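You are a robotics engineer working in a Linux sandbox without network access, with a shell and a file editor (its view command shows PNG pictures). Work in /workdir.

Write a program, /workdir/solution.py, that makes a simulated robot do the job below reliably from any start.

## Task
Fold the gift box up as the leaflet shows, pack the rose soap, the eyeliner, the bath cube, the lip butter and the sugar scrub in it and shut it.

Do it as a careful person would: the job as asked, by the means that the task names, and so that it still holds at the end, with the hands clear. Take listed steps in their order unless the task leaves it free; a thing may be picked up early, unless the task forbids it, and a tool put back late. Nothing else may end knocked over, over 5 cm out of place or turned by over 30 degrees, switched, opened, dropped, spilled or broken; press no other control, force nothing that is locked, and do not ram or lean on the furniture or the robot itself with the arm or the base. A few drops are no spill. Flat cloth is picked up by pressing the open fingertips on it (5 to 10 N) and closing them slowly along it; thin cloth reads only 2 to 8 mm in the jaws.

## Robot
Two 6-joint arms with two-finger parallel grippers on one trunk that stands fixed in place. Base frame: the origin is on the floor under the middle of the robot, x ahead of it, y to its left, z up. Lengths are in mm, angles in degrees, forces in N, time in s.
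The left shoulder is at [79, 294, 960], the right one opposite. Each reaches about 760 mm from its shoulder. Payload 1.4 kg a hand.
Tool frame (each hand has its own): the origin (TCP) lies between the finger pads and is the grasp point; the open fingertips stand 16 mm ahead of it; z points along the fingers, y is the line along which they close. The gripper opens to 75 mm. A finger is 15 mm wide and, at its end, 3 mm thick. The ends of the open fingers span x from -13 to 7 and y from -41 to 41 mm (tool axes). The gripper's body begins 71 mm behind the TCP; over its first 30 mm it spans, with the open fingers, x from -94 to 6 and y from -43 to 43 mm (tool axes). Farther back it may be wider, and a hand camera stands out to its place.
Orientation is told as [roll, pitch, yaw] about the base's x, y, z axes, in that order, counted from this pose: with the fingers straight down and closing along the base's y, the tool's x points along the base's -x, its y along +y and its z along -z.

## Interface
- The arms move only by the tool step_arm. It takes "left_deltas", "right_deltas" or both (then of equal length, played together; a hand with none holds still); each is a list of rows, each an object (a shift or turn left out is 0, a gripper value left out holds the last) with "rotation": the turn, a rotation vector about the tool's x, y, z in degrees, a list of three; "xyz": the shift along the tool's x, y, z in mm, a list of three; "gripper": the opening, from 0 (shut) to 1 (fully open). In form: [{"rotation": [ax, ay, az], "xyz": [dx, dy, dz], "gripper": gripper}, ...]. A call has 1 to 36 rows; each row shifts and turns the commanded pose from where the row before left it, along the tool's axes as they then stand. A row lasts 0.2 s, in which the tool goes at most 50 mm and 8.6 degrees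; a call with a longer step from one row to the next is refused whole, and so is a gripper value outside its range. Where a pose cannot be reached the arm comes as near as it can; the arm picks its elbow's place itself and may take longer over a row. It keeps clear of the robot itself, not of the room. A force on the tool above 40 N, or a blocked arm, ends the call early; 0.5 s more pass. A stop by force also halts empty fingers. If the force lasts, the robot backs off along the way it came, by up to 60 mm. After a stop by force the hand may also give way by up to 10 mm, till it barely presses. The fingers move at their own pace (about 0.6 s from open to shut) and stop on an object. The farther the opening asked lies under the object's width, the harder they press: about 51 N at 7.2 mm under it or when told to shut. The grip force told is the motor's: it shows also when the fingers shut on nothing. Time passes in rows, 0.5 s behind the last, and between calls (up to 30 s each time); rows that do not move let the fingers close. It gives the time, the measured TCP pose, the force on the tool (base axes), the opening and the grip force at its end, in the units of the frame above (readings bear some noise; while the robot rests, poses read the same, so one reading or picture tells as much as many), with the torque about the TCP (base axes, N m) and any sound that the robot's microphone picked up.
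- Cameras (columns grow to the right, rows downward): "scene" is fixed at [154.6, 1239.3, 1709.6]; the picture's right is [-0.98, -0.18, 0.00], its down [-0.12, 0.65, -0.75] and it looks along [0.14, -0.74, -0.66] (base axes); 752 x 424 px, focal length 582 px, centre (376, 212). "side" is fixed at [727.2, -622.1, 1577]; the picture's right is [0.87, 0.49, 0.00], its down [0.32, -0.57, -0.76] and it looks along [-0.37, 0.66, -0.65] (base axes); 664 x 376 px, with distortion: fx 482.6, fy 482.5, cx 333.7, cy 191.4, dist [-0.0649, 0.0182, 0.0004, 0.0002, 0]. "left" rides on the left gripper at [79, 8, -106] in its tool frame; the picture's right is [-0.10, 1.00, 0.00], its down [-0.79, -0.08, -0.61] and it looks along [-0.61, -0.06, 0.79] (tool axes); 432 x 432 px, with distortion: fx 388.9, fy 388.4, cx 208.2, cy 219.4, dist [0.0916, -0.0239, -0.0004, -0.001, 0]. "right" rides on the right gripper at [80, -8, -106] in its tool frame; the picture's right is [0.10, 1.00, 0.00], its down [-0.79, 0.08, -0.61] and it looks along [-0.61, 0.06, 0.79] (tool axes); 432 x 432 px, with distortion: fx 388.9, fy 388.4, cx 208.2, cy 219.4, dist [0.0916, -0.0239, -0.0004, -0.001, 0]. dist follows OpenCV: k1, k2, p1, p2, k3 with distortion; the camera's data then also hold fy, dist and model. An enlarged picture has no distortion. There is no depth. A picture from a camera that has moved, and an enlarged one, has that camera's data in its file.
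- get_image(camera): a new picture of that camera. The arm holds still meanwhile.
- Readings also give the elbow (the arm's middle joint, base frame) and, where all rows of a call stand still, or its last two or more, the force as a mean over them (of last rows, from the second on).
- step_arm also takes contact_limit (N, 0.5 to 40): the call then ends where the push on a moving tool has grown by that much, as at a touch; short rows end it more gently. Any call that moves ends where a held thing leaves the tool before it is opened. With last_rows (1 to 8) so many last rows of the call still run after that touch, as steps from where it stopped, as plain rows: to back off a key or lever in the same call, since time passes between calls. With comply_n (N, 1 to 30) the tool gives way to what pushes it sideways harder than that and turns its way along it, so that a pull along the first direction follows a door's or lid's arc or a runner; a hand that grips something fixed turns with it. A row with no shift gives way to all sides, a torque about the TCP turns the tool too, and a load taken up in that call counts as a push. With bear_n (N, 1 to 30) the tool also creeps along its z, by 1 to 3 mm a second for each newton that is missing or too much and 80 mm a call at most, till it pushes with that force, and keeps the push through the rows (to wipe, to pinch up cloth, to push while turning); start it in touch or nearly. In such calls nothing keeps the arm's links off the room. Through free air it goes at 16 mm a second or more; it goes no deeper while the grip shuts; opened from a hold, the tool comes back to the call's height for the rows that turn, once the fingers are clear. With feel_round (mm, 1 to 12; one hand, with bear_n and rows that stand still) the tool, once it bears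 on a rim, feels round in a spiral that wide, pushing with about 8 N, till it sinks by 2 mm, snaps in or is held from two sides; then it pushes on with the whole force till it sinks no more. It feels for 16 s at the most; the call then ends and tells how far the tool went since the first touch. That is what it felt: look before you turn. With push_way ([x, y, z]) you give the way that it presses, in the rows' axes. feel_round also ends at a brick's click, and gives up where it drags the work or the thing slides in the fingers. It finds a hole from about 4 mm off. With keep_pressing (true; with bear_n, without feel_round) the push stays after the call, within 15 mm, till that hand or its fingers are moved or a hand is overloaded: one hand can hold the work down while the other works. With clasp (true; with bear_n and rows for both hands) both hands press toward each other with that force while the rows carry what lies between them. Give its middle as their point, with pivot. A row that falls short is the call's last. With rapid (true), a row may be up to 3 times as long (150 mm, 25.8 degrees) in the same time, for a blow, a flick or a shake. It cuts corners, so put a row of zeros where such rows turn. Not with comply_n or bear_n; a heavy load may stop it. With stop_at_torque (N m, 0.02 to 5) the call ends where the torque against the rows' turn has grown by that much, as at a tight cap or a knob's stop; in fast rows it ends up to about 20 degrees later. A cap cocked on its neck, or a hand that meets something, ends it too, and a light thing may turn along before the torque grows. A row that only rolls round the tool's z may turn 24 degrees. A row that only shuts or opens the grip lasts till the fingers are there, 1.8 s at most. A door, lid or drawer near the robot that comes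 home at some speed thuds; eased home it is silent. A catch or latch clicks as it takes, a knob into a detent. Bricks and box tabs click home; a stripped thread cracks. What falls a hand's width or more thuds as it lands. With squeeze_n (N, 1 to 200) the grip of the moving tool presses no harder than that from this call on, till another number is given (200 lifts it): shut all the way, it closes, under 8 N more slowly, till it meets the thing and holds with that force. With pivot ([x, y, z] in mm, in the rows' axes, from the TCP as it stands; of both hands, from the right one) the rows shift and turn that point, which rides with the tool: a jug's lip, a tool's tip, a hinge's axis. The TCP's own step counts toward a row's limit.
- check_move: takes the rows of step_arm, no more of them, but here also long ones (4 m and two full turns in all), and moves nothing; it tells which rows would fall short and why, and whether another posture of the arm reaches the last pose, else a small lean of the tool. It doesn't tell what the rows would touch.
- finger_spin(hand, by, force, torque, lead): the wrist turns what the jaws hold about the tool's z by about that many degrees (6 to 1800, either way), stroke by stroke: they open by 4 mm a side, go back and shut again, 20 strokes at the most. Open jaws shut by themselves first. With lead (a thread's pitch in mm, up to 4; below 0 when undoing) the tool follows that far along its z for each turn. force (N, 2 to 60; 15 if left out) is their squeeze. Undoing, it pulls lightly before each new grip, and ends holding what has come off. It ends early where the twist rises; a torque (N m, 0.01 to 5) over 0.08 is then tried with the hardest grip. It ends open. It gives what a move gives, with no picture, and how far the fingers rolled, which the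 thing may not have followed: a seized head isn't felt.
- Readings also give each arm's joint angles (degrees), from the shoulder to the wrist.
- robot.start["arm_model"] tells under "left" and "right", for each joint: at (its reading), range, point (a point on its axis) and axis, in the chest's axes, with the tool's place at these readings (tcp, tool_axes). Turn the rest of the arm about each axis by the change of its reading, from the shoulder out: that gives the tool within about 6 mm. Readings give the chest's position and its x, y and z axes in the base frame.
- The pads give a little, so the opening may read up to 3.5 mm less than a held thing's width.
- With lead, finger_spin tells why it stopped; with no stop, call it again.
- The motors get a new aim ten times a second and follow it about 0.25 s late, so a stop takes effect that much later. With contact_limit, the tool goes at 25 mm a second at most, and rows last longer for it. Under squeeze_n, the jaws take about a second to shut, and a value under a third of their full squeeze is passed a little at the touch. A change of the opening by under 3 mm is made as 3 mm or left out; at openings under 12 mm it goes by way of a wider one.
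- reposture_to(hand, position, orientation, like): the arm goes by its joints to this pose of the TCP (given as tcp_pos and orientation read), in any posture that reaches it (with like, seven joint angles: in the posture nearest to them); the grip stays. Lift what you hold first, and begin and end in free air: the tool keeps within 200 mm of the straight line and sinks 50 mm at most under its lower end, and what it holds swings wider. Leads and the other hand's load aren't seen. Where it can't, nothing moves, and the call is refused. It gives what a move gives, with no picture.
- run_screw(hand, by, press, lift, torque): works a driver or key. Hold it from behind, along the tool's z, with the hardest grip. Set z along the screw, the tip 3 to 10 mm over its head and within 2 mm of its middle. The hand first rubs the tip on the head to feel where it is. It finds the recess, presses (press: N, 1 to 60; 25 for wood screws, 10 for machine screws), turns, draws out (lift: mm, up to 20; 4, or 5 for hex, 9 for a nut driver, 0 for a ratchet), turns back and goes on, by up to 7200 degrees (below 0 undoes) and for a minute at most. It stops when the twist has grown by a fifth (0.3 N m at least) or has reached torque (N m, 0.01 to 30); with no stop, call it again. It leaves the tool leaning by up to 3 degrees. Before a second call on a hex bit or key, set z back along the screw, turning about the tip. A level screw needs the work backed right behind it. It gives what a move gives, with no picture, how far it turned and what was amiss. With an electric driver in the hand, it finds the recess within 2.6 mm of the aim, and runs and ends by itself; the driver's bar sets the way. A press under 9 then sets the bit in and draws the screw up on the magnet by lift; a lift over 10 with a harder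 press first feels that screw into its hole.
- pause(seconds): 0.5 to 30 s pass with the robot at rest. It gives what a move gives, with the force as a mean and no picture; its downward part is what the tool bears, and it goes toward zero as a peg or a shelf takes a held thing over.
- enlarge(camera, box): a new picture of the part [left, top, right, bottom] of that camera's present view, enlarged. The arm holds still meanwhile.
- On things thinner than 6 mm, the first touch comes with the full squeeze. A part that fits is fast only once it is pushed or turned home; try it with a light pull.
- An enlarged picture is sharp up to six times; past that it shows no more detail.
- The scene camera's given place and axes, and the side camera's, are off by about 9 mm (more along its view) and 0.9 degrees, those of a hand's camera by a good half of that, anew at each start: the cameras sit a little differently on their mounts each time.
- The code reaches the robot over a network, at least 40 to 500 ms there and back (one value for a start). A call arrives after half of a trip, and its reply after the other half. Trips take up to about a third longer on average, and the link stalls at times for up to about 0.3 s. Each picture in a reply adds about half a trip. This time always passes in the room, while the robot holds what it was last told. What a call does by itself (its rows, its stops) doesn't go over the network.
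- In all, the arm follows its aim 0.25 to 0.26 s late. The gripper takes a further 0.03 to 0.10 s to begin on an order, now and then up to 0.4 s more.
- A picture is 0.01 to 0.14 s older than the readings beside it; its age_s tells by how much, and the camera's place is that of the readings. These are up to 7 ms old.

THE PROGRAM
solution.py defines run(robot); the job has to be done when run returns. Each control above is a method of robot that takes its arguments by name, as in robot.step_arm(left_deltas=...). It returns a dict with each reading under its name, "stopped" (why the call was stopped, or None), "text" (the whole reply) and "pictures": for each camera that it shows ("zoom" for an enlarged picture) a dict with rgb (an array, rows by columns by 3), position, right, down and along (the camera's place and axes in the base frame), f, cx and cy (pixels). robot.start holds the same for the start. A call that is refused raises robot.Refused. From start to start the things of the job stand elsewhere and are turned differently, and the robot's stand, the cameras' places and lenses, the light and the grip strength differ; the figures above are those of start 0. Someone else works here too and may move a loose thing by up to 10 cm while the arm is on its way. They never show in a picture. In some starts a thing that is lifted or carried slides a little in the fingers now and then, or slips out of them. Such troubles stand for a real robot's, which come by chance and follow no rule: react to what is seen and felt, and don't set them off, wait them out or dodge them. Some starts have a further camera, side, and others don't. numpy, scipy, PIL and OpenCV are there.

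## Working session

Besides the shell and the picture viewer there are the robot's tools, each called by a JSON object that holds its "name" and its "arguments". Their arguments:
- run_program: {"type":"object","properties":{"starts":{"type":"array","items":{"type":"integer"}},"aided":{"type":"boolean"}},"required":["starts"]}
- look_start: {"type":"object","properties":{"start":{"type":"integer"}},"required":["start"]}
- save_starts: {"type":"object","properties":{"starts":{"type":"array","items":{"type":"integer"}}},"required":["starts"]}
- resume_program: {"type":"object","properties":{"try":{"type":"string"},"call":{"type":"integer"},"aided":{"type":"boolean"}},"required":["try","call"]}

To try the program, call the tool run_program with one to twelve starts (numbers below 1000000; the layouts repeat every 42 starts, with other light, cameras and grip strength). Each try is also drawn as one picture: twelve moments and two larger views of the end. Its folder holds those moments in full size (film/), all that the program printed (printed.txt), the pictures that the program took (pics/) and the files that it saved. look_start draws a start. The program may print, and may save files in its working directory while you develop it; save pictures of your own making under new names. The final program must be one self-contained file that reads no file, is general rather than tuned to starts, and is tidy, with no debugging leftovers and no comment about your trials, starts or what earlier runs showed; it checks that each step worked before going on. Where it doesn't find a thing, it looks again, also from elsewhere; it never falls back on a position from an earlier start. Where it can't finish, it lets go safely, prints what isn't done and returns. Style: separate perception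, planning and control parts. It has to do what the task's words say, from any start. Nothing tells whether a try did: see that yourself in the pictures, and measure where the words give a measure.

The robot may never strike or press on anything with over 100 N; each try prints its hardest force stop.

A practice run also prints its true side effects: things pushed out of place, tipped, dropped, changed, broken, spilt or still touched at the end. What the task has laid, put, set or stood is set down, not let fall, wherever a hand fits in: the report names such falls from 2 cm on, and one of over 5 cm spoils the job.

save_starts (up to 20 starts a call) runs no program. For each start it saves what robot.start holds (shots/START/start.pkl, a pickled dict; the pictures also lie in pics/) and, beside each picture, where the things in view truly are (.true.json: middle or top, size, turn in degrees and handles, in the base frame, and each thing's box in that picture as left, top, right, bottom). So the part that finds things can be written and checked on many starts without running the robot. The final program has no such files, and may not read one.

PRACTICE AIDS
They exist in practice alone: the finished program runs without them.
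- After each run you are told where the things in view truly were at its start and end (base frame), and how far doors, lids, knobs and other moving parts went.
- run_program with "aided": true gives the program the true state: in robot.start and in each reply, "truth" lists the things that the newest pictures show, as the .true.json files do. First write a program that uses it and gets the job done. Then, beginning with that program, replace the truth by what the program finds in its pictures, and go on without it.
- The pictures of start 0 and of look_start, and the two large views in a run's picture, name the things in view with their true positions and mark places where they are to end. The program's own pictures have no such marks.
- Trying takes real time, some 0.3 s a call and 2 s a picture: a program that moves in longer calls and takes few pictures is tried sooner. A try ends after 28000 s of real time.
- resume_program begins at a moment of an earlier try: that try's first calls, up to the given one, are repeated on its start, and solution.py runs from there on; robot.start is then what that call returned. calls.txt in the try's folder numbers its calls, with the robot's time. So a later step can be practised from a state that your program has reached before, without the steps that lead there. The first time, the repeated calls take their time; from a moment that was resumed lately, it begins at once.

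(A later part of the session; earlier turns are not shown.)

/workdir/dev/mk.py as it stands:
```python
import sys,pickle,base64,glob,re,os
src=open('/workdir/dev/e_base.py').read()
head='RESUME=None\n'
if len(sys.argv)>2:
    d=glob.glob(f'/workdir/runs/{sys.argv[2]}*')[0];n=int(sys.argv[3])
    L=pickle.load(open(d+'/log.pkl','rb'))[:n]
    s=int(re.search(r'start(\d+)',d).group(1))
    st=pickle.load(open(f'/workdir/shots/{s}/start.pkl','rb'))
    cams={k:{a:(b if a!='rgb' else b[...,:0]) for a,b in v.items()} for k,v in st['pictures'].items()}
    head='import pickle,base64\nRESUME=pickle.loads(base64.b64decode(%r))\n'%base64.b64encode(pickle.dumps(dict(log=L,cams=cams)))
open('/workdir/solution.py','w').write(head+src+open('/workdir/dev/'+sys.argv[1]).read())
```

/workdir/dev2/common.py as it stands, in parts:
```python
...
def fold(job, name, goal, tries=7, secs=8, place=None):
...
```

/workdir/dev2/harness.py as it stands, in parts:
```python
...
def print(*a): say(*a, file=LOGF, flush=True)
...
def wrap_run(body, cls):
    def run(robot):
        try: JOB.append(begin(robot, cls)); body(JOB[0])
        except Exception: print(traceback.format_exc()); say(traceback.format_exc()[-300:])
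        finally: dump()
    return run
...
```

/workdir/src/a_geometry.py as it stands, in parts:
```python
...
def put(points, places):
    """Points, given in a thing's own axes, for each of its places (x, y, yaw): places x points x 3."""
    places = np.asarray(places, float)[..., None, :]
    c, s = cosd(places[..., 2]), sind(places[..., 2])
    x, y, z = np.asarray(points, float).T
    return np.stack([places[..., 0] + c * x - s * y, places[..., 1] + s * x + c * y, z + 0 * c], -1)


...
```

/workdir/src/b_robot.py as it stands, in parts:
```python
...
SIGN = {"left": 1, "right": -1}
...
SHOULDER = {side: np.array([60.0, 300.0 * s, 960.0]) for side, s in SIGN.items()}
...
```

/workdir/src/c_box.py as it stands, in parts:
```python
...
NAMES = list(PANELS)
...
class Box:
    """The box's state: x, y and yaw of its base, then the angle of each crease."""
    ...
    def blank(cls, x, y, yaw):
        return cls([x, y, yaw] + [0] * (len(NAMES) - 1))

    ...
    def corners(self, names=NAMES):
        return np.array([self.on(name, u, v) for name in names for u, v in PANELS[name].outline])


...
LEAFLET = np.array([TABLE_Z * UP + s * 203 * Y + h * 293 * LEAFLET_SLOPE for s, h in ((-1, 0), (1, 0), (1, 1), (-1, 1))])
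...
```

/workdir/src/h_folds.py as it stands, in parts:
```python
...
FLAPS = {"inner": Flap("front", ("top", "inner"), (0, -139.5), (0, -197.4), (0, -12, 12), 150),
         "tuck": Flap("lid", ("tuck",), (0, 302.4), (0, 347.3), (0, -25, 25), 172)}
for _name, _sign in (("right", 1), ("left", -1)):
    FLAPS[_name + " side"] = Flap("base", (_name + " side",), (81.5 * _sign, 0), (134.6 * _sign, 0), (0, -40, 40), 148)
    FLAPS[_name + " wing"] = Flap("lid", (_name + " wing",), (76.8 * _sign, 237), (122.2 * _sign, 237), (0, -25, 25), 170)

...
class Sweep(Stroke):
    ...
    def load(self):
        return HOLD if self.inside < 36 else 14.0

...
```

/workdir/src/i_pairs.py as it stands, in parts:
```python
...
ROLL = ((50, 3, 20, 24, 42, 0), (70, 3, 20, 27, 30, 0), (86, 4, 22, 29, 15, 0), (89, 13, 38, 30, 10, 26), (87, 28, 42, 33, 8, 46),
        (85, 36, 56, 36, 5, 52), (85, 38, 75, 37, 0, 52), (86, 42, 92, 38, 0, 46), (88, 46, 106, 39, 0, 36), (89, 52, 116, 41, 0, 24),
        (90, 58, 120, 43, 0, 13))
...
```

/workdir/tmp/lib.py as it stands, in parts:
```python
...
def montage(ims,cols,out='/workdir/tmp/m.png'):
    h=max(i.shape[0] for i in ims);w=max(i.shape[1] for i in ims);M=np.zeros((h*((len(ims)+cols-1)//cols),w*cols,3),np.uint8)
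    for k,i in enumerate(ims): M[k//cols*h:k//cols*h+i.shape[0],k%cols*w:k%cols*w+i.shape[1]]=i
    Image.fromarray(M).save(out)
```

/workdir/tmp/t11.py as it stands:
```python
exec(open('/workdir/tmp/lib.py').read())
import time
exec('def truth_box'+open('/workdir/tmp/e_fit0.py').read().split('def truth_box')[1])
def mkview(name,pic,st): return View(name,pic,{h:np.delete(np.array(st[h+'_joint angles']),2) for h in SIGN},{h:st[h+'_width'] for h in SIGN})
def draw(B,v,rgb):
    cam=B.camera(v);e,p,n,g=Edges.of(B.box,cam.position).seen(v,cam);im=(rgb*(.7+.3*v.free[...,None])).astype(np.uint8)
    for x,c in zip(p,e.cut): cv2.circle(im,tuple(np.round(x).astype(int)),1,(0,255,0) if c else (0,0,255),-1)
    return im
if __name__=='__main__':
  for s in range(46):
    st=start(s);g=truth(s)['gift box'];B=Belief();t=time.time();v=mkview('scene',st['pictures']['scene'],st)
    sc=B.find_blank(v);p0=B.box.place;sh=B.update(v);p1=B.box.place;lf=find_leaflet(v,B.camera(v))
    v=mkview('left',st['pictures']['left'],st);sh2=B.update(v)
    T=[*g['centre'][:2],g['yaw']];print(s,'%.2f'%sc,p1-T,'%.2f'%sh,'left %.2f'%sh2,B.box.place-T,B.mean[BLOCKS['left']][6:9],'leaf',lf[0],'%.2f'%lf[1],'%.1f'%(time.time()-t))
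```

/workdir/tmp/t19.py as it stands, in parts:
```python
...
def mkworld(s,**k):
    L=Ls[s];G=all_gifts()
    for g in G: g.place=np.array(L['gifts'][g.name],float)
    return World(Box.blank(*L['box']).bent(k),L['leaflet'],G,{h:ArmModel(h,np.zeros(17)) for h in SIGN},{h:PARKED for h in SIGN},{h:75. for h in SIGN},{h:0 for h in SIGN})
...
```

```bash
cd /workdir; for f in common harness mk x6 x7 x8; do echo "#### $f"; cat dev2/$f.py; done; cat tmp/fake.py tmp/wl.py tmp/rl.sh
```

```text
#### common
def setup(job):
    v = job.hands.samples['scene']; job.belief.find_blank(v); job.belief.update(v)
    job.leaflet = find_leaflet(v, job.belief.camera(v))[0]; true_gifts(job)
    job.calibrate('left'); job.park('left'); job.calibrate('right'); job.park('right'); true_gifts(job); mark(job, 'calibrated')
def fold(job, name, goal, tries=7, secs=8, place=None):
    flap = FLAPS[name]; h = job.hands; fails = 0
    for i in range(tries):
        if flap.angle(job.box) >= goal or fails > 1 or secs == []: break
        if place is not None: bring(job, place)
        st = plan_stroke(job.world, flap)
        if st is None: print('NO PLAN', name); break
        job.go(st.side, st.hover); job.look(st.side)
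        st = plan_stroke(job.world, flap) or st
        print(type(st).__name__, name, 'ang %.0f in %.0f top %d lean %d flip %d K %.1f' % (st.angle, st.inside, st.top, st.lean, st.flip, job.world.stiffness(st.side, st.start)), 'to %.0f' % st.peak)
        job.stroke(st, (secs.pop(0) if isinstance(secs, list) else secs) if st.peak > 139 else 0)
        job.belief.expect_place(job.box.place, 8, 3); true_angles(job); job.look(st.side)
        fails += flap.angle(job.box) < st.angle + 3
    mark(job, name)
def mstr(job, m): p = m.steps[0].pose; return '%s at %s z %s x %s' % (m.side[0], job.box.local(p.point).astype(int), np.round(p.axes[:, 2] @ job.box.axes, 1), np.round(p.axes[:, 0] @ job.box.axes, 1))
def ear(job, name, peak=150):
    h = job.hands; box = job.box; s = np.sign(PANELS[name].hinge[0])
    if 'front' in name: holds = holds_on(box, 'right', [('inner', -55 * s, -175, 10), ('inner', -20 * s, -185, 10)], 22) + holds_on(box, 'left', [('base', -30 * s, 40, 0), ('back', 0, 125, 0), ('lid', 0, 170, 3)], 22)
    else: holds = holds_on(box, 'right', [('front', u, -120, 0) for u in (0, -45, 45)], 22)
    t = time.time(); pair = plan_pair(job.world, holds, [m for side in SIGN for m in ear_pushes(box, side, name, peak)])
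    if pair is None: return print('NO PLAN', name)
    hold, move = pair; side = move.side; print('ear', name, '%.1fs' % (time.time() - t), mstr(job, hold), mstr(job, move), int(move.cost))
    if job.world.room(hold.side, hold.key_steps(), hold.work) < 0: job.park(side)
    job.hold(hold); job.begin(move)
    h.follow({side: move.steps}); h.wait(2); show(job, side, 'peak')
    back = [s.pressing(NO_FORCE) for s in move.steps[-2:-7:-1]]
    h.follow({side: back + back[-1].line(back[-1].shifted(UP * 60), 2)})
    job.let_go(hold.side); job.belief.expect_place(job.box.place, 8, 3); true_angles(job); job.look(side); mark(job, name)
def bring(job, place, tol=24):
    for _ in range(1):
        d = job.box.place - place
        if np.hypot(*d[:2]) < tol and abs(d[2]) < tol / 3: return
        f = feasible(job.world, drags(job.box, 'left', np.array(place, float)), 10)
        if not f: return print('NO DRAG')
        m = min(f, key=lambda x: x[0])[1]; print('drag', job.box.place, mstr(job, m))
        if m.room(job.world) < 0: job.park('right')
        job.drag(m); job.look('left'); print('dragged', job.box.place - place); tol = 12
def seat(job, name):
    flap = replace(FLAPS[name], peak=95); st = plan_stroke(job.world, flap)
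    if st is None: return print('NO PLAN seat', name)
    job.go(st.side, st.hover); job.look(st.side); st = plan_stroke(job.world, flap) or st
    print('Seat', name, 'ang %.0f in %.0f top %d lean %d' % (st.angle, st.inside, st.top, st.lean))
    job.stroke(st, 2); job.belief.expect_place(job.box.place, 8, 3); true_angles(job); job.look(st.side); mark(job, 'seat ' + name)
def roll(job, shots=False, finish=None):
    h = job.hands; box = job.box
    spots = [('base', u, v, 0.1 * abs(v - 20) + 0.1 * abs(u)) for u in (0, -30, 30) for v in (30, 48)]
    t = time.time(); pair = plan_pair(job.world, holds_on(box, 'left', spots, 26), front_rolls(box, 'right'))
    if pair is None: return print('NO PLAN roll')
    hold, move = pair; print('roll %.1fs' % (time.time() - t), mstr(job, hold), mstr(job, move), move.cost)
    job.park('right'); job.hold(hold); job.begin(move); show(job, 'right', 'begun'); n = len(move.steps) - len(ROLL) - 2
    for i, (a, b) in enumerate(zip(move.steps, move.steps[1:])):
        if not h.insist({'right': a.line(b, 4)}, squeeze_n=30): break
    h.wait(2); show(job, 'right', 'held'); mark(job, 'pinched')
    if finish: finish(job)
    st = h.step('right'); op = replace(st, opening=60)
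    h.insist({'right': [op, op, op] + op.line(op.shifted(UP * 70), 3)}, squeeze_n=200); job.let_go('left')
    job.belief.expect_place(job.box.place, 8, 3); true_angles(job); job.look('right'); mark(job, 'roll')
def zoom(job, name='scene', r=60, v=-70):
    c = job.belief.camera(job.hands.samples[name]).project(job.box.at(0, v, 30)); return [int(c[0] - r * 1.4), int(c[1] - r), int(c[0] + r * 1.4), int(c[1] + r)]
#### harness


# ---------------- dev harness ----------------
import pickle, time, traceback, sys
np.set_printoptions(precision=1, suppress=True, linewidth=200)
LOGF = open('log.txt', 'w'); say = print
def print(*a): say(*a, file=LOGF, flush=True)
DEV = dict(calls=0, views=[], marks={}, log=[], truth={})
def tname(n): return n.replace('gift box ','').replace(' wall','').replace('wall ','').replace('lid wing','wing').replace('lid flap','tuck')
def short(n): return ''.join(w[0] for w in n.split()) if ' ' in n else n[:3]
_call0 = Hands._call
def _call(self, tool, **a):
    r = _call0(self, tool, **a); DEV['calls'] += 1
    for t in r.get('truth') or []: DEV['truth'][tname(t['name'])] = dict(t, call=DEV['calls'])
    DEV['log'].append(dict(call=DEV['calls'], tool=tool, r={k: v for k, v in self.reading.items() if k not in ('pictures', 'arm_model')}))
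    if r.get('stopped') or 'out of reach' in r.get('text', ''): print('  STOP', DEV['calls'], str(r['stopped'])[:90], [x[:150] for x in r['text'].split('\n') if 'reach' in x])
    snd = [x for x in r.get('text', '').split('\n') if any(w in x.lower() for w in ('sound', 'click', 'thud', 'heard'))]
    if snd: print('  SOUND', DEV['calls'], snd)
    return r
Hands._call = _call
def tangles(): return {n: t['now'] for n, t in DEV['truth'].items() if 'now' in t}
def tplace():
    g = DEV['truth'].get('gift box'); return np.array([*g['centre'][:2], g['yaw']]) if g else np.zeros(3)
def tstr():
    g = DEV['truth'].get('gift box')
    if not g: return ''
    return '%d,%d,%d%s ' % (*tplace(), ' T%d' % g['tilt'] if g['tilt'] else '') + ' '.join('%s=%.0f%s' % (short(n), a, '' if DEV['truth'][n]['call'] == DEV['calls'] else '?') for n, a in sorted(tangles().items()) if abs(a) > 1.5 and (DEV['truth'][n]['call'] == DEV['calls'] or VERBOSE > 1))
def show(job, side, tag=''):
    h = job.hands; P = h.pose(side); p = job.box.local(P.point); y = P.axes[:, 1]
    print(' ', tag, '#%d t%.0f' % (DEV['calls'], h.reading['time']), side[0], p, 'tilt%.1f' % np.degrees(np.arcsin(y[2] * np.sign(y @ (P.point - job.box.centre)))), 'F', np.round(h.reading[side + '_wrist_force']).astype(int), 'w%.1f/%.0f g%.0f' % (h.width(side), h.jaws[side], h.reading[side + '_grip_force']), '|', tstr())
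VERBOSE = 1
JOB = []
_follow0 = Hands.follow
def _follow(self, ways, **k):
    r = _follow0(self, ways, **k)
    if JOB and VERBOSE > 0 and max(map(len, ways.values())) > 2:
        for side in ways: show(JOB[0], side, sys._getframe(1).f_code.co_name[:6])
    return r
Hands.follow = _follow
_play0 = Hands._play
def _play(self, ways, **k):
    r = _play0(self, ways, **k)
    if not r and 'body' in self.reading['text']:
        for side, w in ways.items():
            d = np.array([beyond_trunk(arm_spheres(side, a, o))[~UPPER_ARM] - RADII[~UPPER_ARM] for a, o in w]); i = d.min(0).argmin()
            print('   trunk', d.min(1), 'sphere', (SPHERE_CENTRE[~UPPER_ARM][i] - ZERO_HAND.point) @ ZERO_HAND.axes, SPHERE_LINK[~UPPER_ARM][i], 'aim', w[-1][0])
    return r
Hands._play = _play
_view0 = Hands._view
def _view(self, name, picture):
    v = _view0(self, name, picture); v.call = DEV['calls']; v.meta = {k: x for k, x in picture.items() if k != 'rgb'}; v.jpg = cv2.imencode('.png', picture['rgb'])[1]
    return v
Hands._view = _view
_update0 = Belief.update
def _update(self, view, *a, **k):
    rec = dict(call=view.call, name=view.name, meta=view.meta, png=view.jpg, postures=view.postures, openings=view.openings, mean=self.mean.copy(), cov=self.covariance.copy(), args=(a, k), truth=copy.deepcopy(DEV['truth']))
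    DEV['views'].append(rec); s = _update0(self, view, *a, **k); rec['after'] = self.mean.copy(); rec['share'] = s
    if VERBOSE > 0:
        T = tangles(); d = ' '.join('%s%+.0f' % (short(n), self.box[n] - T[n]) for n in T if n in INDEX and DEV['truth'][n]['call'] == DEV['calls'] and abs(self.box[n] - T[n]) > 4)
        print('  look #%d %s %.2f' % (view.call, view.name, s), self.box.place - tplace(), d)
    return s
Belief.update = _update
def mark(job, tag):
    h = job.hands
    DEV['marks'][DEV['calls']] = pickle.dumps(dict(tag=tag, mean=job.belief.mean, cov=job.belief.covariance, aims=h.aims, trims=h.trims, jaws=h.jaws, truth=DEV['truth'],
        reading={k: v for k, v in h.reading.items() if k not in ('pictures', 'arm_model', 'truth')}, start=DEV['start'],
        gifts=[dict(vars(g)) for g in job.gifts], job={k: v for k, v in vars(job).items() if k not in ('belief', 'hands', 'gifts')}))
    print('MARK', tag, DEV['calls'], 't%.0f' % h.reading['time'], tstr())
class _Start:
    def __init__(s, robot, start): s.robot, s.start, s.Refused = robot, start, robot.Refused
    def __getattr__(s, k): return getattr(s.robot, k)
def begin(robot, cls):
    if RESUME is None:
        st = robot.start
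        DEV['start'] = {**{k: v for k, v in st.items() if k not in ('pictures', 'arm_model', 'truth')}, 'pictures': {n: {**p, 'rgb': p['rgb'].shape} for n, p in st['pictures'].items()}}
        for t in st.get('truth') or []: DEV['truth'][tname(t['name'])] = dict(t, call=0)
        return cls(robot)
    R = pickle.loads(RESUME[1]); DEV['calls'] = RESUME[0]; DEV['start'] = R['start']; DEV['truth'] = R['truth']
    job = cls(_Start(robot, {**R['start'], 'pictures': {n: {**p, 'rgb': np.zeros(p['rgb'], np.uint8)} for n, p in R['start']['pictures'].items()}}))
    h = job.hands; h.reading.update(R['reading']); h.reading.update(robot.start); h.aims, h.trims, h.jaws = R['aims'], R['trims'], R['jaws']
    job.belief.mean, job.belief.covariance = R['mean'], R['cov']; vars(job).update(R['job'])
    for g, d in zip(job.gifts, R['gifts']): vars(g).update(d)
    return job
def true_gifts(job):
    for g in job.gifts:
        t = DEV['truth'].get(g.name)
        if t: g.place = np.array([*t['centre'][:2], t['yaw']]) + np.r_[(job.box.place - tplace())[:2], 0]; g.level = t['foot_top_z'][0]
def true_angles(job, spread=2):
    for n, a in tangles().items():
        if n in INDEX and abs(job.box[n] - a) > 1.5 and DEV['truth'][n]['call'] == DEV['calls']: job.belief.expect_angle(n, a, spread)
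def dump():
    pickle.dump({k: DEV[k] for k in ('views', 'marks', 'log')}, open('dev.pkl', 'wb'))
def wrap_run(body, cls):
    def run(robot):
        try: JOB.append(begin(robot, cls)); body(JOB[0])
        except Exception: print(traceback.format_exc()); say(traceback.format_exc()[-300:])
        finally: dump()
    return run
def snap(job, name, tag, box=None):
    h = job.hands; r = h._call('enlarge', camera=name, box=box) if box else h._call('get_image', camera=name)
    DEV['snaps'] = DEV.get('snaps', 0) + 1
    cv2.imwrite('s%03d_%s.png' % (DEV['snaps'], tag), r['pictures']['zoom' if box else name]['rgb'][..., ::-1])
#### mk
import sys,pickle,glob
src=''.join(open(f).read() for f in sorted(glob.glob('/workdir/src/*.py')))
if len(sys.argv)>1:
    res=None
    if len(sys.argv)>2:
        d=[f'/workdir/runs/{sys.argv[2]}']
        M=pickle.load(open(d[0]+'/dev.pkl','rb'))['marks'];n=int(sys.argv[3]);res=(n,M[n])
    src+=open('/workdir/dev2/harness.py').read()+'RESUME=%r\n'%(res,)+open('/workdir/dev2/common.py').read()+open('/workdir/dev2/'+sys.argv[1]).read()
open('/workdir/solution.py','w').write(src);compile(src,'s','exec')
#### x6
P1 = (408, 110, 8)
def body(job):
    if RESUME is None: setup(job)
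    y0 = job.box.place[1]
    fold(job, 'inner', 14, place=P1)
    for name in ('left side', 'right side'): fold(job, name, 82, 7, [5, 5], place=P1)
    for name in ('left back ear', 'right back ear', 'right front ear', 'left front ear'):
        for _ in range(2):
            if job.box[name] < 65: bring(job, P1); ear(job, name)
    if y0 < 133:
        job.park('right')
        for name in ('left side', 'right side'): seat(job, name)
    roll(job)
run = wrap_run(body, Folder)
#### x7
def ridge_presses(box, side, force):
    out = []
    for u, yaw, lean, tilt in itertools.product((74, 64), range(0, 360, 15), (0, 12, -12, 24, -24), (0, 12, -12)):
        ax = hand_axes(heading(yaw), tilt, lean); st = fingertip_at(box.at(u, -80, 59), ax, -UP, force)
        st = Step(Pose(box.at(u, -80, 59) , ax), 0, force * -UP)
        out.append(Move(side, st.pressing(NO_FORCE).shifted(UP * 40), [st], ('front', 'top', 'inner', 'right front ear', 'right side'), 0.4 * abs(lean) + 0.4 * abs(tilt) + 20 * abs(ax[:, 0] @ box.axes[:, 0])))
    return out
def body(job):
    h = job.hands; box = job.box; w = job.world
    shut = replace(w, box=box.bent({'front': 90, 'top': 60, 'inner': 120}))
    rolls = [m for m in front_rolls(box, 'right', (-58, -50, -42), (22,)) if m.room(w.with_arm('left', None, 0)) > 0]
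    good = []
    for m in rolls:
        pr = plan_pair(shut, [Move('right', m.steps[-2], [m.steps[-2]], m.work, 0)], ridge_presses(box, 'left', 30))
        if pr: good.append(replace(m, cost=pr[1].cost)); print('cand', mstr(job, m), mstr(job, pr[1]), pr[1].cost)
    spots = [('base', u, v, 0.1 * abs(v - 20) + 0.2 * abs(u + 45)) for u in (0, -25, -45) for v in (30, 48)]
    hold, move = plan_pair(w, holds_on(box, 'left', spots, 26), good); print('roll', mstr(job, hold), mstr(job, move), move.cost)
    job.park('right'); job.hold(hold); job.begin(move)
    for i, (a, b) in enumerate(zip(move.steps, move.steps[1:])):
        if not h.insist({'right': a.line(b, 4)}, squeeze_n=30): break
    h.wait(1); job.let_go('left'); true_angles(job); job.belief.expect_place(job.box.place, 4, 2); job.look('left'); mark(job, 'pinched')
    ms = [m for m in ridge_presses(job.box, 'left', 30)]; ms = [(m.cost - 2 * min(m.room(job.world), 5), i) for i, m in enumerate(ms)]
    m = ridge_presses(job.box, 'left', 30)[min(ms)[1]]; print('press', mstr(job, m), m.room(job.world))
    job.go('left', m.hover); job.look('left'); free = m.steps[0].pressing(NO_FORCE); rise = UP * h.touch('left', free); free = free.shifted(rise); print('rise', rise)
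    h._call('step_arm', right_deltas=[{'gripper': 0.0, 'xyz': [0, 0, 0.01]}] * 3, squeeze_n=10); show(job, 'right', 'relaxed'); mark(job, 'touching')
    for f in (8, 14, 20, 26, 32, 37):
        if not h.follow({'left': [free.pressing(-f * UP)] * 4}): break
    h.wait(3); show(job, 'right', 'held'); mark(job, 'pressed')
    h._call('step_arm', right_deltas=[{'gripper': 0.0, 'xyz': [0, 0, 0.01]}] * 3, squeeze_n=40); show(job, 'right', 'squeezed')
    job.let_go('left')
    st = h.step('right'); op = replace(st, opening=60)
    h.insist({'right': [op, op, op] + op.line(op.shifted(UP * 70), 3)}, squeeze_n=200)
    job.belief.expect_place(job.box.place, 8, 3); true_angles(job); job.look('right'); mark(job, 'roll')
run = wrap_run(body, Folder)
#### x8
def body(job):
    h = job.hands; free = h.step('left'); w = h.width('right')
    def grip(o, **k): h._call('step_arm', right_deltas=[{'gripper': o / 75, 'xyz': [0, 0, 0.001]}] * 3, **k); h.jaws['right'] = o; show(job, 'right', 'grip')
    grip(w - 0.6, squeeze_n=200)
    for f in (8, 14, 20, 26, 32, 36):
        if not h.follow({'left': [free.pressing(-f * UP)] * 4}): break
    h.wait(2); show(job, 'right', 'held')
    if tangles()['top'] < 72:
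        grip(13); grip(w - 0.6); grip(0); grip(w - 0.3)
    if tangles()['top'] < 72:
        grip(18); grip(w - 0.6); grip(0); grip(w - 0.3)
    job.let_go('left')
    st = h.step('right'); op = replace(st, opening=40)
    h.insist({'right': [op, op, op] + op.line(op.shifted(UP * 70), 3)}, squeeze_n=200)
    job.belief.expect_place(job.box.place, 8, 3); true_angles(job); job.look('right'); job.park('right'); job.look('left'); mark(job, 'roll')
run = wrap_run(body, Folder)
# dry run with a perfect fake robot (no pictures of use)
import sys,runpy,pickle,numpy as np,os,json,glob
os.chdir('/workdir/tmp')
G=runpy.run_path('/workdir/solution.py');G=G['Hands'].__init__.__globals__
s=int(sys.argv[1]);st=pickle.load(open(f'/workdir/shots/{s}/start.pkl','rb'))
T={}
for f in glob.glob(f'/workdir/shots/{s}/pics/*.true.json'):
    for t in json.load(open(f))['things']: T[t['name']]=t
st['truth']=list(T.values())
class R:
    Refused=RuntimeError
    def __init__(s):
        s.start=st;s.r={k:v for k,v in st.items() if k not in('pictures','truth')};s.r['stopped']=None;s.r['text']=''
        if G.get('RESUME'): s.r.update(pickle.loads(G['RESUME'][1])['reading']);s.start=dict(s.r)
        s.p={h:G['hand_pose'](h,np.delete(np.array(s.r[h+'_joint angles']),2)).backed(16) for h in('left','right')}
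    def step_arm(s,**k):
        for h in s.p:
            rows=k.get(h+'_deltas',[]);assert len(rows)<=36
            for r in rows:
                p=s.p[h];s.p[h]=G['Pose'](p.at(np.array(r['xyz'])),p.axes@G['turn'](r.get('rotation',[0,0,0])))
                if 'gripper' in r: s.r[h+'_width']=75*r['gripper']
                q=G['solve_joints'](h,s.p[h].backed(-16));s.r[h+'_joint angles']=list(np.insert(q,2,0))
                if G['joint_room'](q)<0: print('LIMIT',q)
        s.r['time']+=.2*max(len(k.get(h+'_deltas',[])) for h in s.p)+.7;return dict(s.r)
    def get_image(s,camera): return dict(s.r,pictures={camera:st['pictures'][camera]})
    def enlarge(s,camera,box): return dict(s.r,pictures={'zoom':st['pictures'][camera]})
    def pause(s,seconds): return dict(s.r)
G['Worker'].look=lambda *a,**k:0.9
_f=G['Folder'].stroke
def _st(job,st,*a):
    _f(job,st,*a)
    for c in st.flap.creases: job.belief.expect_angle(c,(G['rest_angle'](st.peak)+2)/len(st.flap.creases),2)
G['Folder'].stroke=_st;G['true_angles']=lambda *a:0
_b=G['Folder'].begin
def _bg(job,m):
    _b(job,m)
    if len(m.work)==1 and 'ear' in m.work[0]: job.belief.expect_angle(m.work[0],87,2)
G['Folder'].begin=_bg
G['run'](R())
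exec(open('/workdir/tmp/t11.py').read().split('if __name__')[0])
import os
if not os.path.exists('/workdir/tmp/layouts.pkl'):
    Ls={}
    for s in range(42):
        st=start(s);B=Belief();v=mkview('scene',st['pictures']['scene'],st);B.find_blank(v);B.update(v);T=truth(s);g=T['gift box']
        lf=find_leaflet(v,B.camera(v))[0];lf[:2]+=np.array(g['centre'][:2])-B.box.place[:2]
        Ls[s]=dict(box=[*g['centre'][:2],g['yaw']],leaflet=lf,gifts={x.name:[*T[x.name]['centre'][:2],T[x.name]['yaw']] for x in all_gifts()})
    pickle.dump(Ls,open('/workdir/tmp/layouts.pkl','wb'))
Ls=pickle.load(open('/workdir/tmp/layouts.pkl','rb'))
def mkworld(s,**k):
    L=Ls[s];G=all_gifts()
    for g in G: g.place=np.array(L['gifts'][g.name],float)
    return World(Box.blank(*L['box']).bent(k),L['leaflet'],G,{h:ArmModel(h,np.zeros(17)) for h in SIGN},{h:PARKED for h in SIGN},{h:75. for h in SIGN},{h:0 for h in SIGN})
#!/bin/bash
# tmp/rl.sh run pattern n
grep -A60 "^$2" /workdir/runs/$1/log.txt | grep -v -E "look #|move #|touch #" | sed -E 's/ \| [0-9]*,[0-9]*,[-0-9]*/|/; s/ +/ /g; s/[lr]be=[0-9]* ?//g; s/insist //; s/ t[0-9]+ / /' | tail -${3:-16} | cut -c1-140
```

```bash
cd /workdir
ls runs/045_start4 runs/045_start4/film; cat runs/045_start4/log.txt | tail -12 | cut -c1-200; cat tmp/t23.py | head -20; cat tmp/t11.py | head -30; cat tmp/lib.py
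```

```text
runs/045_start4:
calls.txt
dev.pkl
film
film.png
log.txt
pics
printed.txt
solution.py

runs/045_start4/film:
00_472s.png
01_472s.png
02_498s.png
03_498s.png
04_498s.png
05_524s.png
06_524s.png
07_553s.png
08_553s.png
09_553s.png
10_560s.png
11_560s.png
  body #259 t540 l [ 73.8 -78.6  55.5] tilt-0.6 F [ 0 -2 35] w0.0/0 g41 | 418,119,4 fro=90 inn=119 lbe=85 lfe=90 ls=88 rbe=84 rfe=90 rs=88 top=60
  held #260 t542 r [-44.7 -82.5  22.3] tilt-0.3 F [0 2 7] w8.3/8 g39 | 418,119,4 fro=90 inn=119 lbe=85 lfe=90 ls=88 rbe=84 rfe=90 rs=88 top=60
  SOUND 261 ['heard: click, click']
  grip #261 t544 r [-46.3 -85.5  17. ] tilt0.4 F [-1  0  1] w13.4/13 g1 | 417,118,5 fro=90 inn=92 lbe=85 lfe=90 ls=89 rbe=84 rfe=90 rs=89 top=89
  grip #262 t546 r [-46.5 -84.6  17.1] tilt0.5 F [0 1 2] w9.2/8 g14 | 416,117,6 fro=90 inn=91 lbe=85 lfe=90 ls=89 rbe=84 rfe=90 rs=89 top=89
  grip #263 t547 r [-46.5 -84.8  17.1] tilt0.5 F [-2  0  1] w8.7/0 g59 | 416,117,6 fro=90 inn=91 lbe=85 lfe=90 ls=89 rbe=84 rfe=90 rs=89 top=90
  grip #264 t549 r [-46.5 -84.7  17.1] tilt0.4 F [1 2 3] w9.4/8 g10 | 416,117,6 fro=90 inn=91 lbe=85 lfe=90 ls=89 rbe=84 rfe=90 rs=89 top=90
  let_go #265 t551 l [ 71.8 -79.4 125. ] tilt-1.2 F [-3  1  0] w0.0/0 g42 | 416,117,6 fro=90 inn=91 lbe=85 lfe=90 ls=89 rbe=84 rfe=90 rs=89 top=90
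  insist #266 t553 r [-50.  -84.3  85. ] tilt0.6 F [-1 -1 -2] w40.3/40 g0 | 416,117,6 fro=90 inn=91 lbe=85 lfe=90 ls=89 rbe=84 rfe=90 rs=89 top=88
  look #267 right 0.63 [-2.3 -0.5 -0.7] 
  look #269 left 0.13 [-2.3 -0.5 -0.7] 
MARK roll 269 t559 416,117,6 fro=90 inn=91 lbe=85 lfe=90 ls=89 rbe=84 rfe=90 rs=89 top=88
exec(open('/workdir/tmp/wl.py').read())
def from_mark(run,n):
    R=pickle.loads(pickle.load(open(f'/workdir/runs/{run}/dev.pkl','rb'))['marks'][n]);G=all_gifts()
    for g,d in zip(G,R['gifts']): vars(g).update(d)
    B=Belief();B.mean,B.covariance=R['mean'],R['cov']
    return R,B,World(B.box,R['job']['leaflet'],G,{h:B.model(h) for h in SIGN},{h:np.delete(np.array(R['reading'][h+'_joint angles']),2) for h in SIGN},R['jaws'],{h:0 for h in SIGN})
if __name__=='__main__' and len(sys.argv)==1:
    R,B,w=from_mark('033_start4',95);print(B.mean[:16]);box=w.box
    hold,move=plan_pair(w,holds_on(box,'right',[('front',u,-120,0) for u in (0,-45,45)],22),[m for s in SIGN for m in ear_pushes(box,s,'left back ear',145)])
    for s in (move.hover,move.steps[0],move.steps[-1]): q=w.models['left'].posture(s.pose,True);print(q,hand_pose('left',q).backed(16).point,w.room('left',[s],move.work))
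    fl=FLAPS['right side']
    for flip in (1,-1):
        st=Pry('left',fl,*fl.section(box),40,0,flip);print(st.angle,[w.room('left',[s],('base','right side')) for s in st.key_steps()])
exec(open('/workdir/tmp/lib.py').read())
import time
exec('def truth_box'+open('/workdir/tmp/e_fit0.py').read().split('def truth_box')[1])
def mkview(name,pic,st): return View(name,pic,{h:np.delete(np.array(st[h+'_joint angles']),2) for h in SIGN},{h:st[h+'_width'] for h in SIGN})
def draw(B,v,rgb):
    cam=B.camera(v);e,p,n,g=Edges.of(B.box,cam.position).seen(v,cam);im=(rgb*(.7+.3*v.free[...,None])).astype(np.uint8)
    for x,c in zip(p,e.cut): cv2.circle(im,tuple(np.round(x).astype(int)),1,(0,255,0) if c else (0,0,255),-1)
    return im
if __name__=='__main__':
  for s in range(46):
    st=start(s);g=truth(s)['gift box'];B=Belief();t=time.time();v=mkview('scene',st['pictures']['scene'],st)
    sc=B.find_blank(v);p0=B.box.place;sh=B.update(v);p1=B.box.place;lf=find_leaflet(v,B.camera(v))
    v=mkview('left',st['pictures']['left'],st);sh2=B.update(v)
    T=[*g['centre'][:2],g['yaw']];print(s,'%.2f'%sc,p1-T,'%.2f'%sh,'left %.2f'%sh2,B.box.place-T,B.mean[BLOCKS['left']][6:9],'leaf',lf[0],'%.2f'%lf[1],'%.1f'%(time.time()-t))
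import glob,pickle,sys
for f in sorted(glob.glob('/workdir/src/[a-y]_*.py')): exec(compile(open(f).read(),f,'exec'))
from PIL import Image
np.set_printoptions(precision=1,suppress=True,linewidth=200)
def start(s): return pickle.load(open(f'/workdir/shots/{s}/start.pkl','rb'))
def truth(s):
    import json
    T={}
    for f in glob.glob(f'/workdir/shots/{s}/pics/*.true.json'):
        for t in json.load(open(f))['things']: T[t['name']]=t
    return T
def montage(ims,cols,out='/workdir/tmp/m.png'):
    h=max(i.shape[0] for i in ims);w=max(i.shape[1] for i in ims);M=np.zeros((h*((len(ims)+cols-1)//cols),w*cols,3),np.uint8)
    for k,i in enumerate(ims): M[k//cols*h:k//cols*h+i.shape[0],k%cols*w:k%cols*w+i.shape[1]]=i
    Image.fromarray(M).save(out)
```

```bash
cd /workdir; python3 - <<'E'
import json
d=json.load(open('shots/4/pics/'+[f for f in __import__('os').listdir('shots/4/pics') if f.endswith('scene.true.json')][0]))
for t in d['things']: print(json.dumps(t)[:400])
print({k:v for k,v in d.items() if k!='things'})
E
```

```text
{"name": "gift box", "centre": [408.0, 129.0, 741.0], "size": [163.0, 173.0, 3.0], "yaw": 10.0, "tilt": 0, "foot_top_z": [740.0, 743.0], "box": [283, 193, 395, 275]}
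{"name": "rose soap", "centre": [372.0, -152.0, 750.0], "size": [60.0, 40.0, 20.0], "yaw": -37.0, "tilt": 0, "foot_top_z": [740.0, 760.0], "box": [405, 141, 434, 167]}
{"name": "gift box inside", "top": [408.0, 131.0, 743.0], "size": [136.0, 136.0], "yaw": 10.0}
{"name": "eyeliner", "centre": [457.0, -295.0, 749.0], "size": [75.0, 20.0, 18.0], "yaw": -119.0, "tilt": 0, "foot_top_z": [740.0, 758.0], "box": [411, 103, 427, 119]}
{"name": "bath cube", "centre": [518.0, -200.0, 750.0], "size": [40.0, 36.0, 20.0], "yaw": 8.0, "tilt": 0, "foot_top_z": [740.0, 760.0]}
{"name": "lip butter", "centre": [617.0, -216.0, 749.0], "size": [38.0, 38.0, 19.0], "yaw": -14.0, "tilt": 0, "foot_top_z": [740.0, 759.0], "box": [332, 105, 348, 116]}
{"name": "sugar scrub", "centre": [325.0, -222.0, 750.0], "size": [42.0, 42.0, 20.0], "yaw": 90.0, "tilt": 0, "foot_top_z": [740.0, 760.0], "box": [441, 134, 458, 152]}
{"name": "gift box left side", "centre": [301.0, 111.0, 741.0], "moves": "turns", "axis": [-0.17, 0.98, 0.0], "pivot": [328.0, 115.0, 741.0], "now": -0.0, "shut_open": [90.0, 0.0], "box": [367, 211, 419, 281]}
{"name": "gift box left front ear", "centre": [321.0, 0.0, 741.0], "handles": [[335.0, -21.0, 741.0]], "moves": "turns", "axis": [-0.98, -0.17, 0.0], "pivot": [315.0, 28.0, 741.0], "now": -0.0, "shut_open": [90.0, 0.0], "box": [396, 192, 424, 216]}
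{"name": "gift box front wall", "centre": [428.0, 18.0, 741.0], "moves": "turns", "axis": [-0.98, -0.17, 0.0], "pivot": [423.0, 44.0, 741.0], "now": -0.0, "shut_open": [90.0, 0.0], "box": [319, 177, 402, 210]}
{"name": "gift box left back ear", "centre": [282.0, 221.0, 741.0], "handles": [[288.0, 246.0, 741.0]], "moves": "turns", "axis": [0.98, 0.17, 0.0], "pivot": [286.0, 192.0, 741.0], "now": 0.0, "shut_open": [90.0, 0.0], "box": [357, 273, 394, 305]}
{"name": "gift box wall top", "centre": [433.0, -12.0, 741.0], "moves": "turns", "axis": [-0.98, -0.17, 0.0], "pivot": [432.0, -8.0, 741.0], "now": -0.0, "shut_open": [90.0, 0.0], "box": [331, 176, 401, 193]}
{"name": "gift box back wall", "centre": [388.0, 241.0, 741.0], "moves": "turns", "axis": [0.98, 0.17, 0.0], "pivot": [393.0, 215.0, 741.0], "now": -0.0, "shut_open": [90.0, 0.0], "box": [270, 252, 366, 298]}
{"name": "gift box inner wall", "centre": [438.0, -41.0, 741.0], "handles": [[441.0, -58.0, 741.0]], "moves": "turns", "axis": [-0.98, -0.17, 0.0], "pivot": [433.0, -15.0, 741.0], "now": -0.0, "shut_open": [90.0, 0.0], "box": [331, 162, 407, 191]}
{"name": "gift box right side", "centre": [514.0, 148.0, 741.0], "moves": "turns", "axis": [0.17, -0.98, 0.0], "pivot": [488.0, 143.0, 741.0], "now": -0.0, "shut_open": [90.0, 0.0], "box": [258, 188, 318, 252]}
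{"name": "gift box right front ear", "centre": [534.0, 37.0, 741.0], "handles": [[534.0, 14.0, 741.0]], "moves": "turns", "axis": [-0.98, -0.17, 0.0], "pivot": [530.0, 66.0, 741.0], "now": -0.0, "shut_open": [90.0, 0.0], "box": [296, 172, 328, 194]}
{'time_s': 0.0}
```

View /workdir/runs/045_start4/film.png

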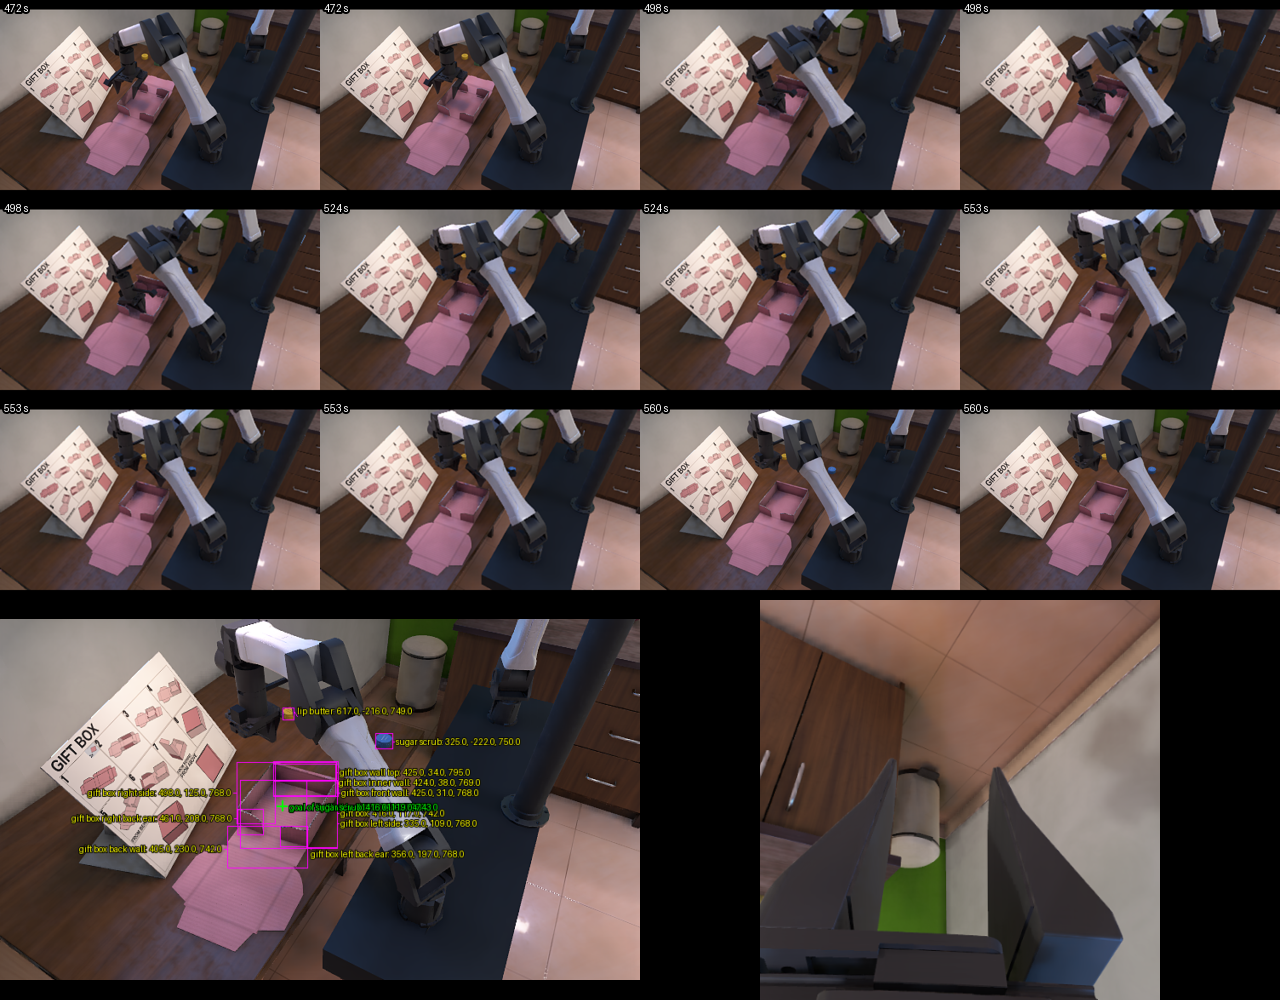

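View /workdir/start0/pics/000_scene.png

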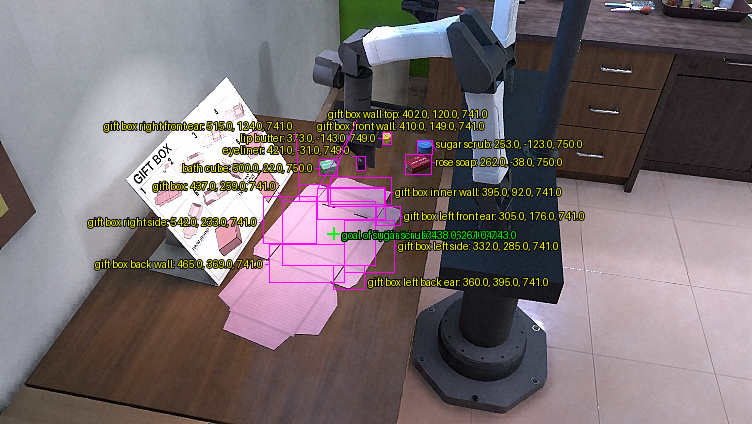

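```bash
cd /workdir
sed -i 's/(0, -25, 25), 172)}/(0, -25, 25), 112)}/; s/(0, -25, 25), 170)/(0, -25, 25), 150)/' src/h_folds.py
cat > dev2/x9.py <<'E'
def body(job):
    for name in ('left wing', 'right wing'): fold(job, name, 83, 7, [5, 5])
    fold(job, 'tuck', 52, 6)
run = wrap_run(body, Folder)
E
python3 dev2/mk.py x9.py 045_start4 269 && python3 tmp/fake.py 4 && grep -v "#" tmp/log.txt | cut -c1-100
```

```text
Pry left wing ang -0 in 2 top 40 lean -15 flip 1 K 2.9 to 40
Pry left wing ang 18 in 2 top 40 lean -15 flip 1 K 2.9 to 58
Sweep left wing ang 30 in 29 top 40 lean 0 flip 1 K 3.6 to 150
MARK left wing 297 t606 416,117,6 
NO PLAN right wing
MARK right wing 297 t606 416,117,6 
Pry tuck ang 0 in 2 top 50 lean 0 flip 1 K 1.6 to 50
Pry tuck ang 25 in 2 top 50 lean 0 flip 1 K 1.6 to 75
Sweep tuck ang 41 in 34 top 45 lean 0 flip 1 K 1.6 to 112
MARK tuck 324 t652 416,117,6 
```

```bash
cd /workdir; cat > tmp/t30.py <<'E'
exec(open('/workdir/tmp/t23.py').read().split('if __name__')[0])
def px(p): return (int((700-p[1])*.2),int((900-p[0])*.2))
ims=[]
def drawbox(im,b,c):
    for n in NAMES: cv2.polylines(im,[np.array([px(p) for p in b.corners([n])])],True,c,1)
for s in range(42):
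    w=mkworld(s);im=np.full((155,225,3),255,np.uint8);im[-1]=0;im[:,-1]=0
    drawbox(im,w.box,(255,170,170));drawbox(im,Box.blank(408,110,8),(0,0,255))
    L=put(LEAFLET,w.leaflet);cv2.polylines(im,[np.array([px(p) for p in L])],True,(0,0,0),1)
    for g in w.gifts: cv2.circle(im,px(g.place),5,(0,160,0),-1)
    for h in SIGN: cv2.circle(im,px(SHOULDER[h]+[80,0,0]),3,(0,0,0),-1)
    cv2.putText(im,str(s),(2,12),0,.45,(0,0,0));ims.append(im)
montage(ims,6)
E
python3 tmp/t30.py
```

```text
(no output)
```

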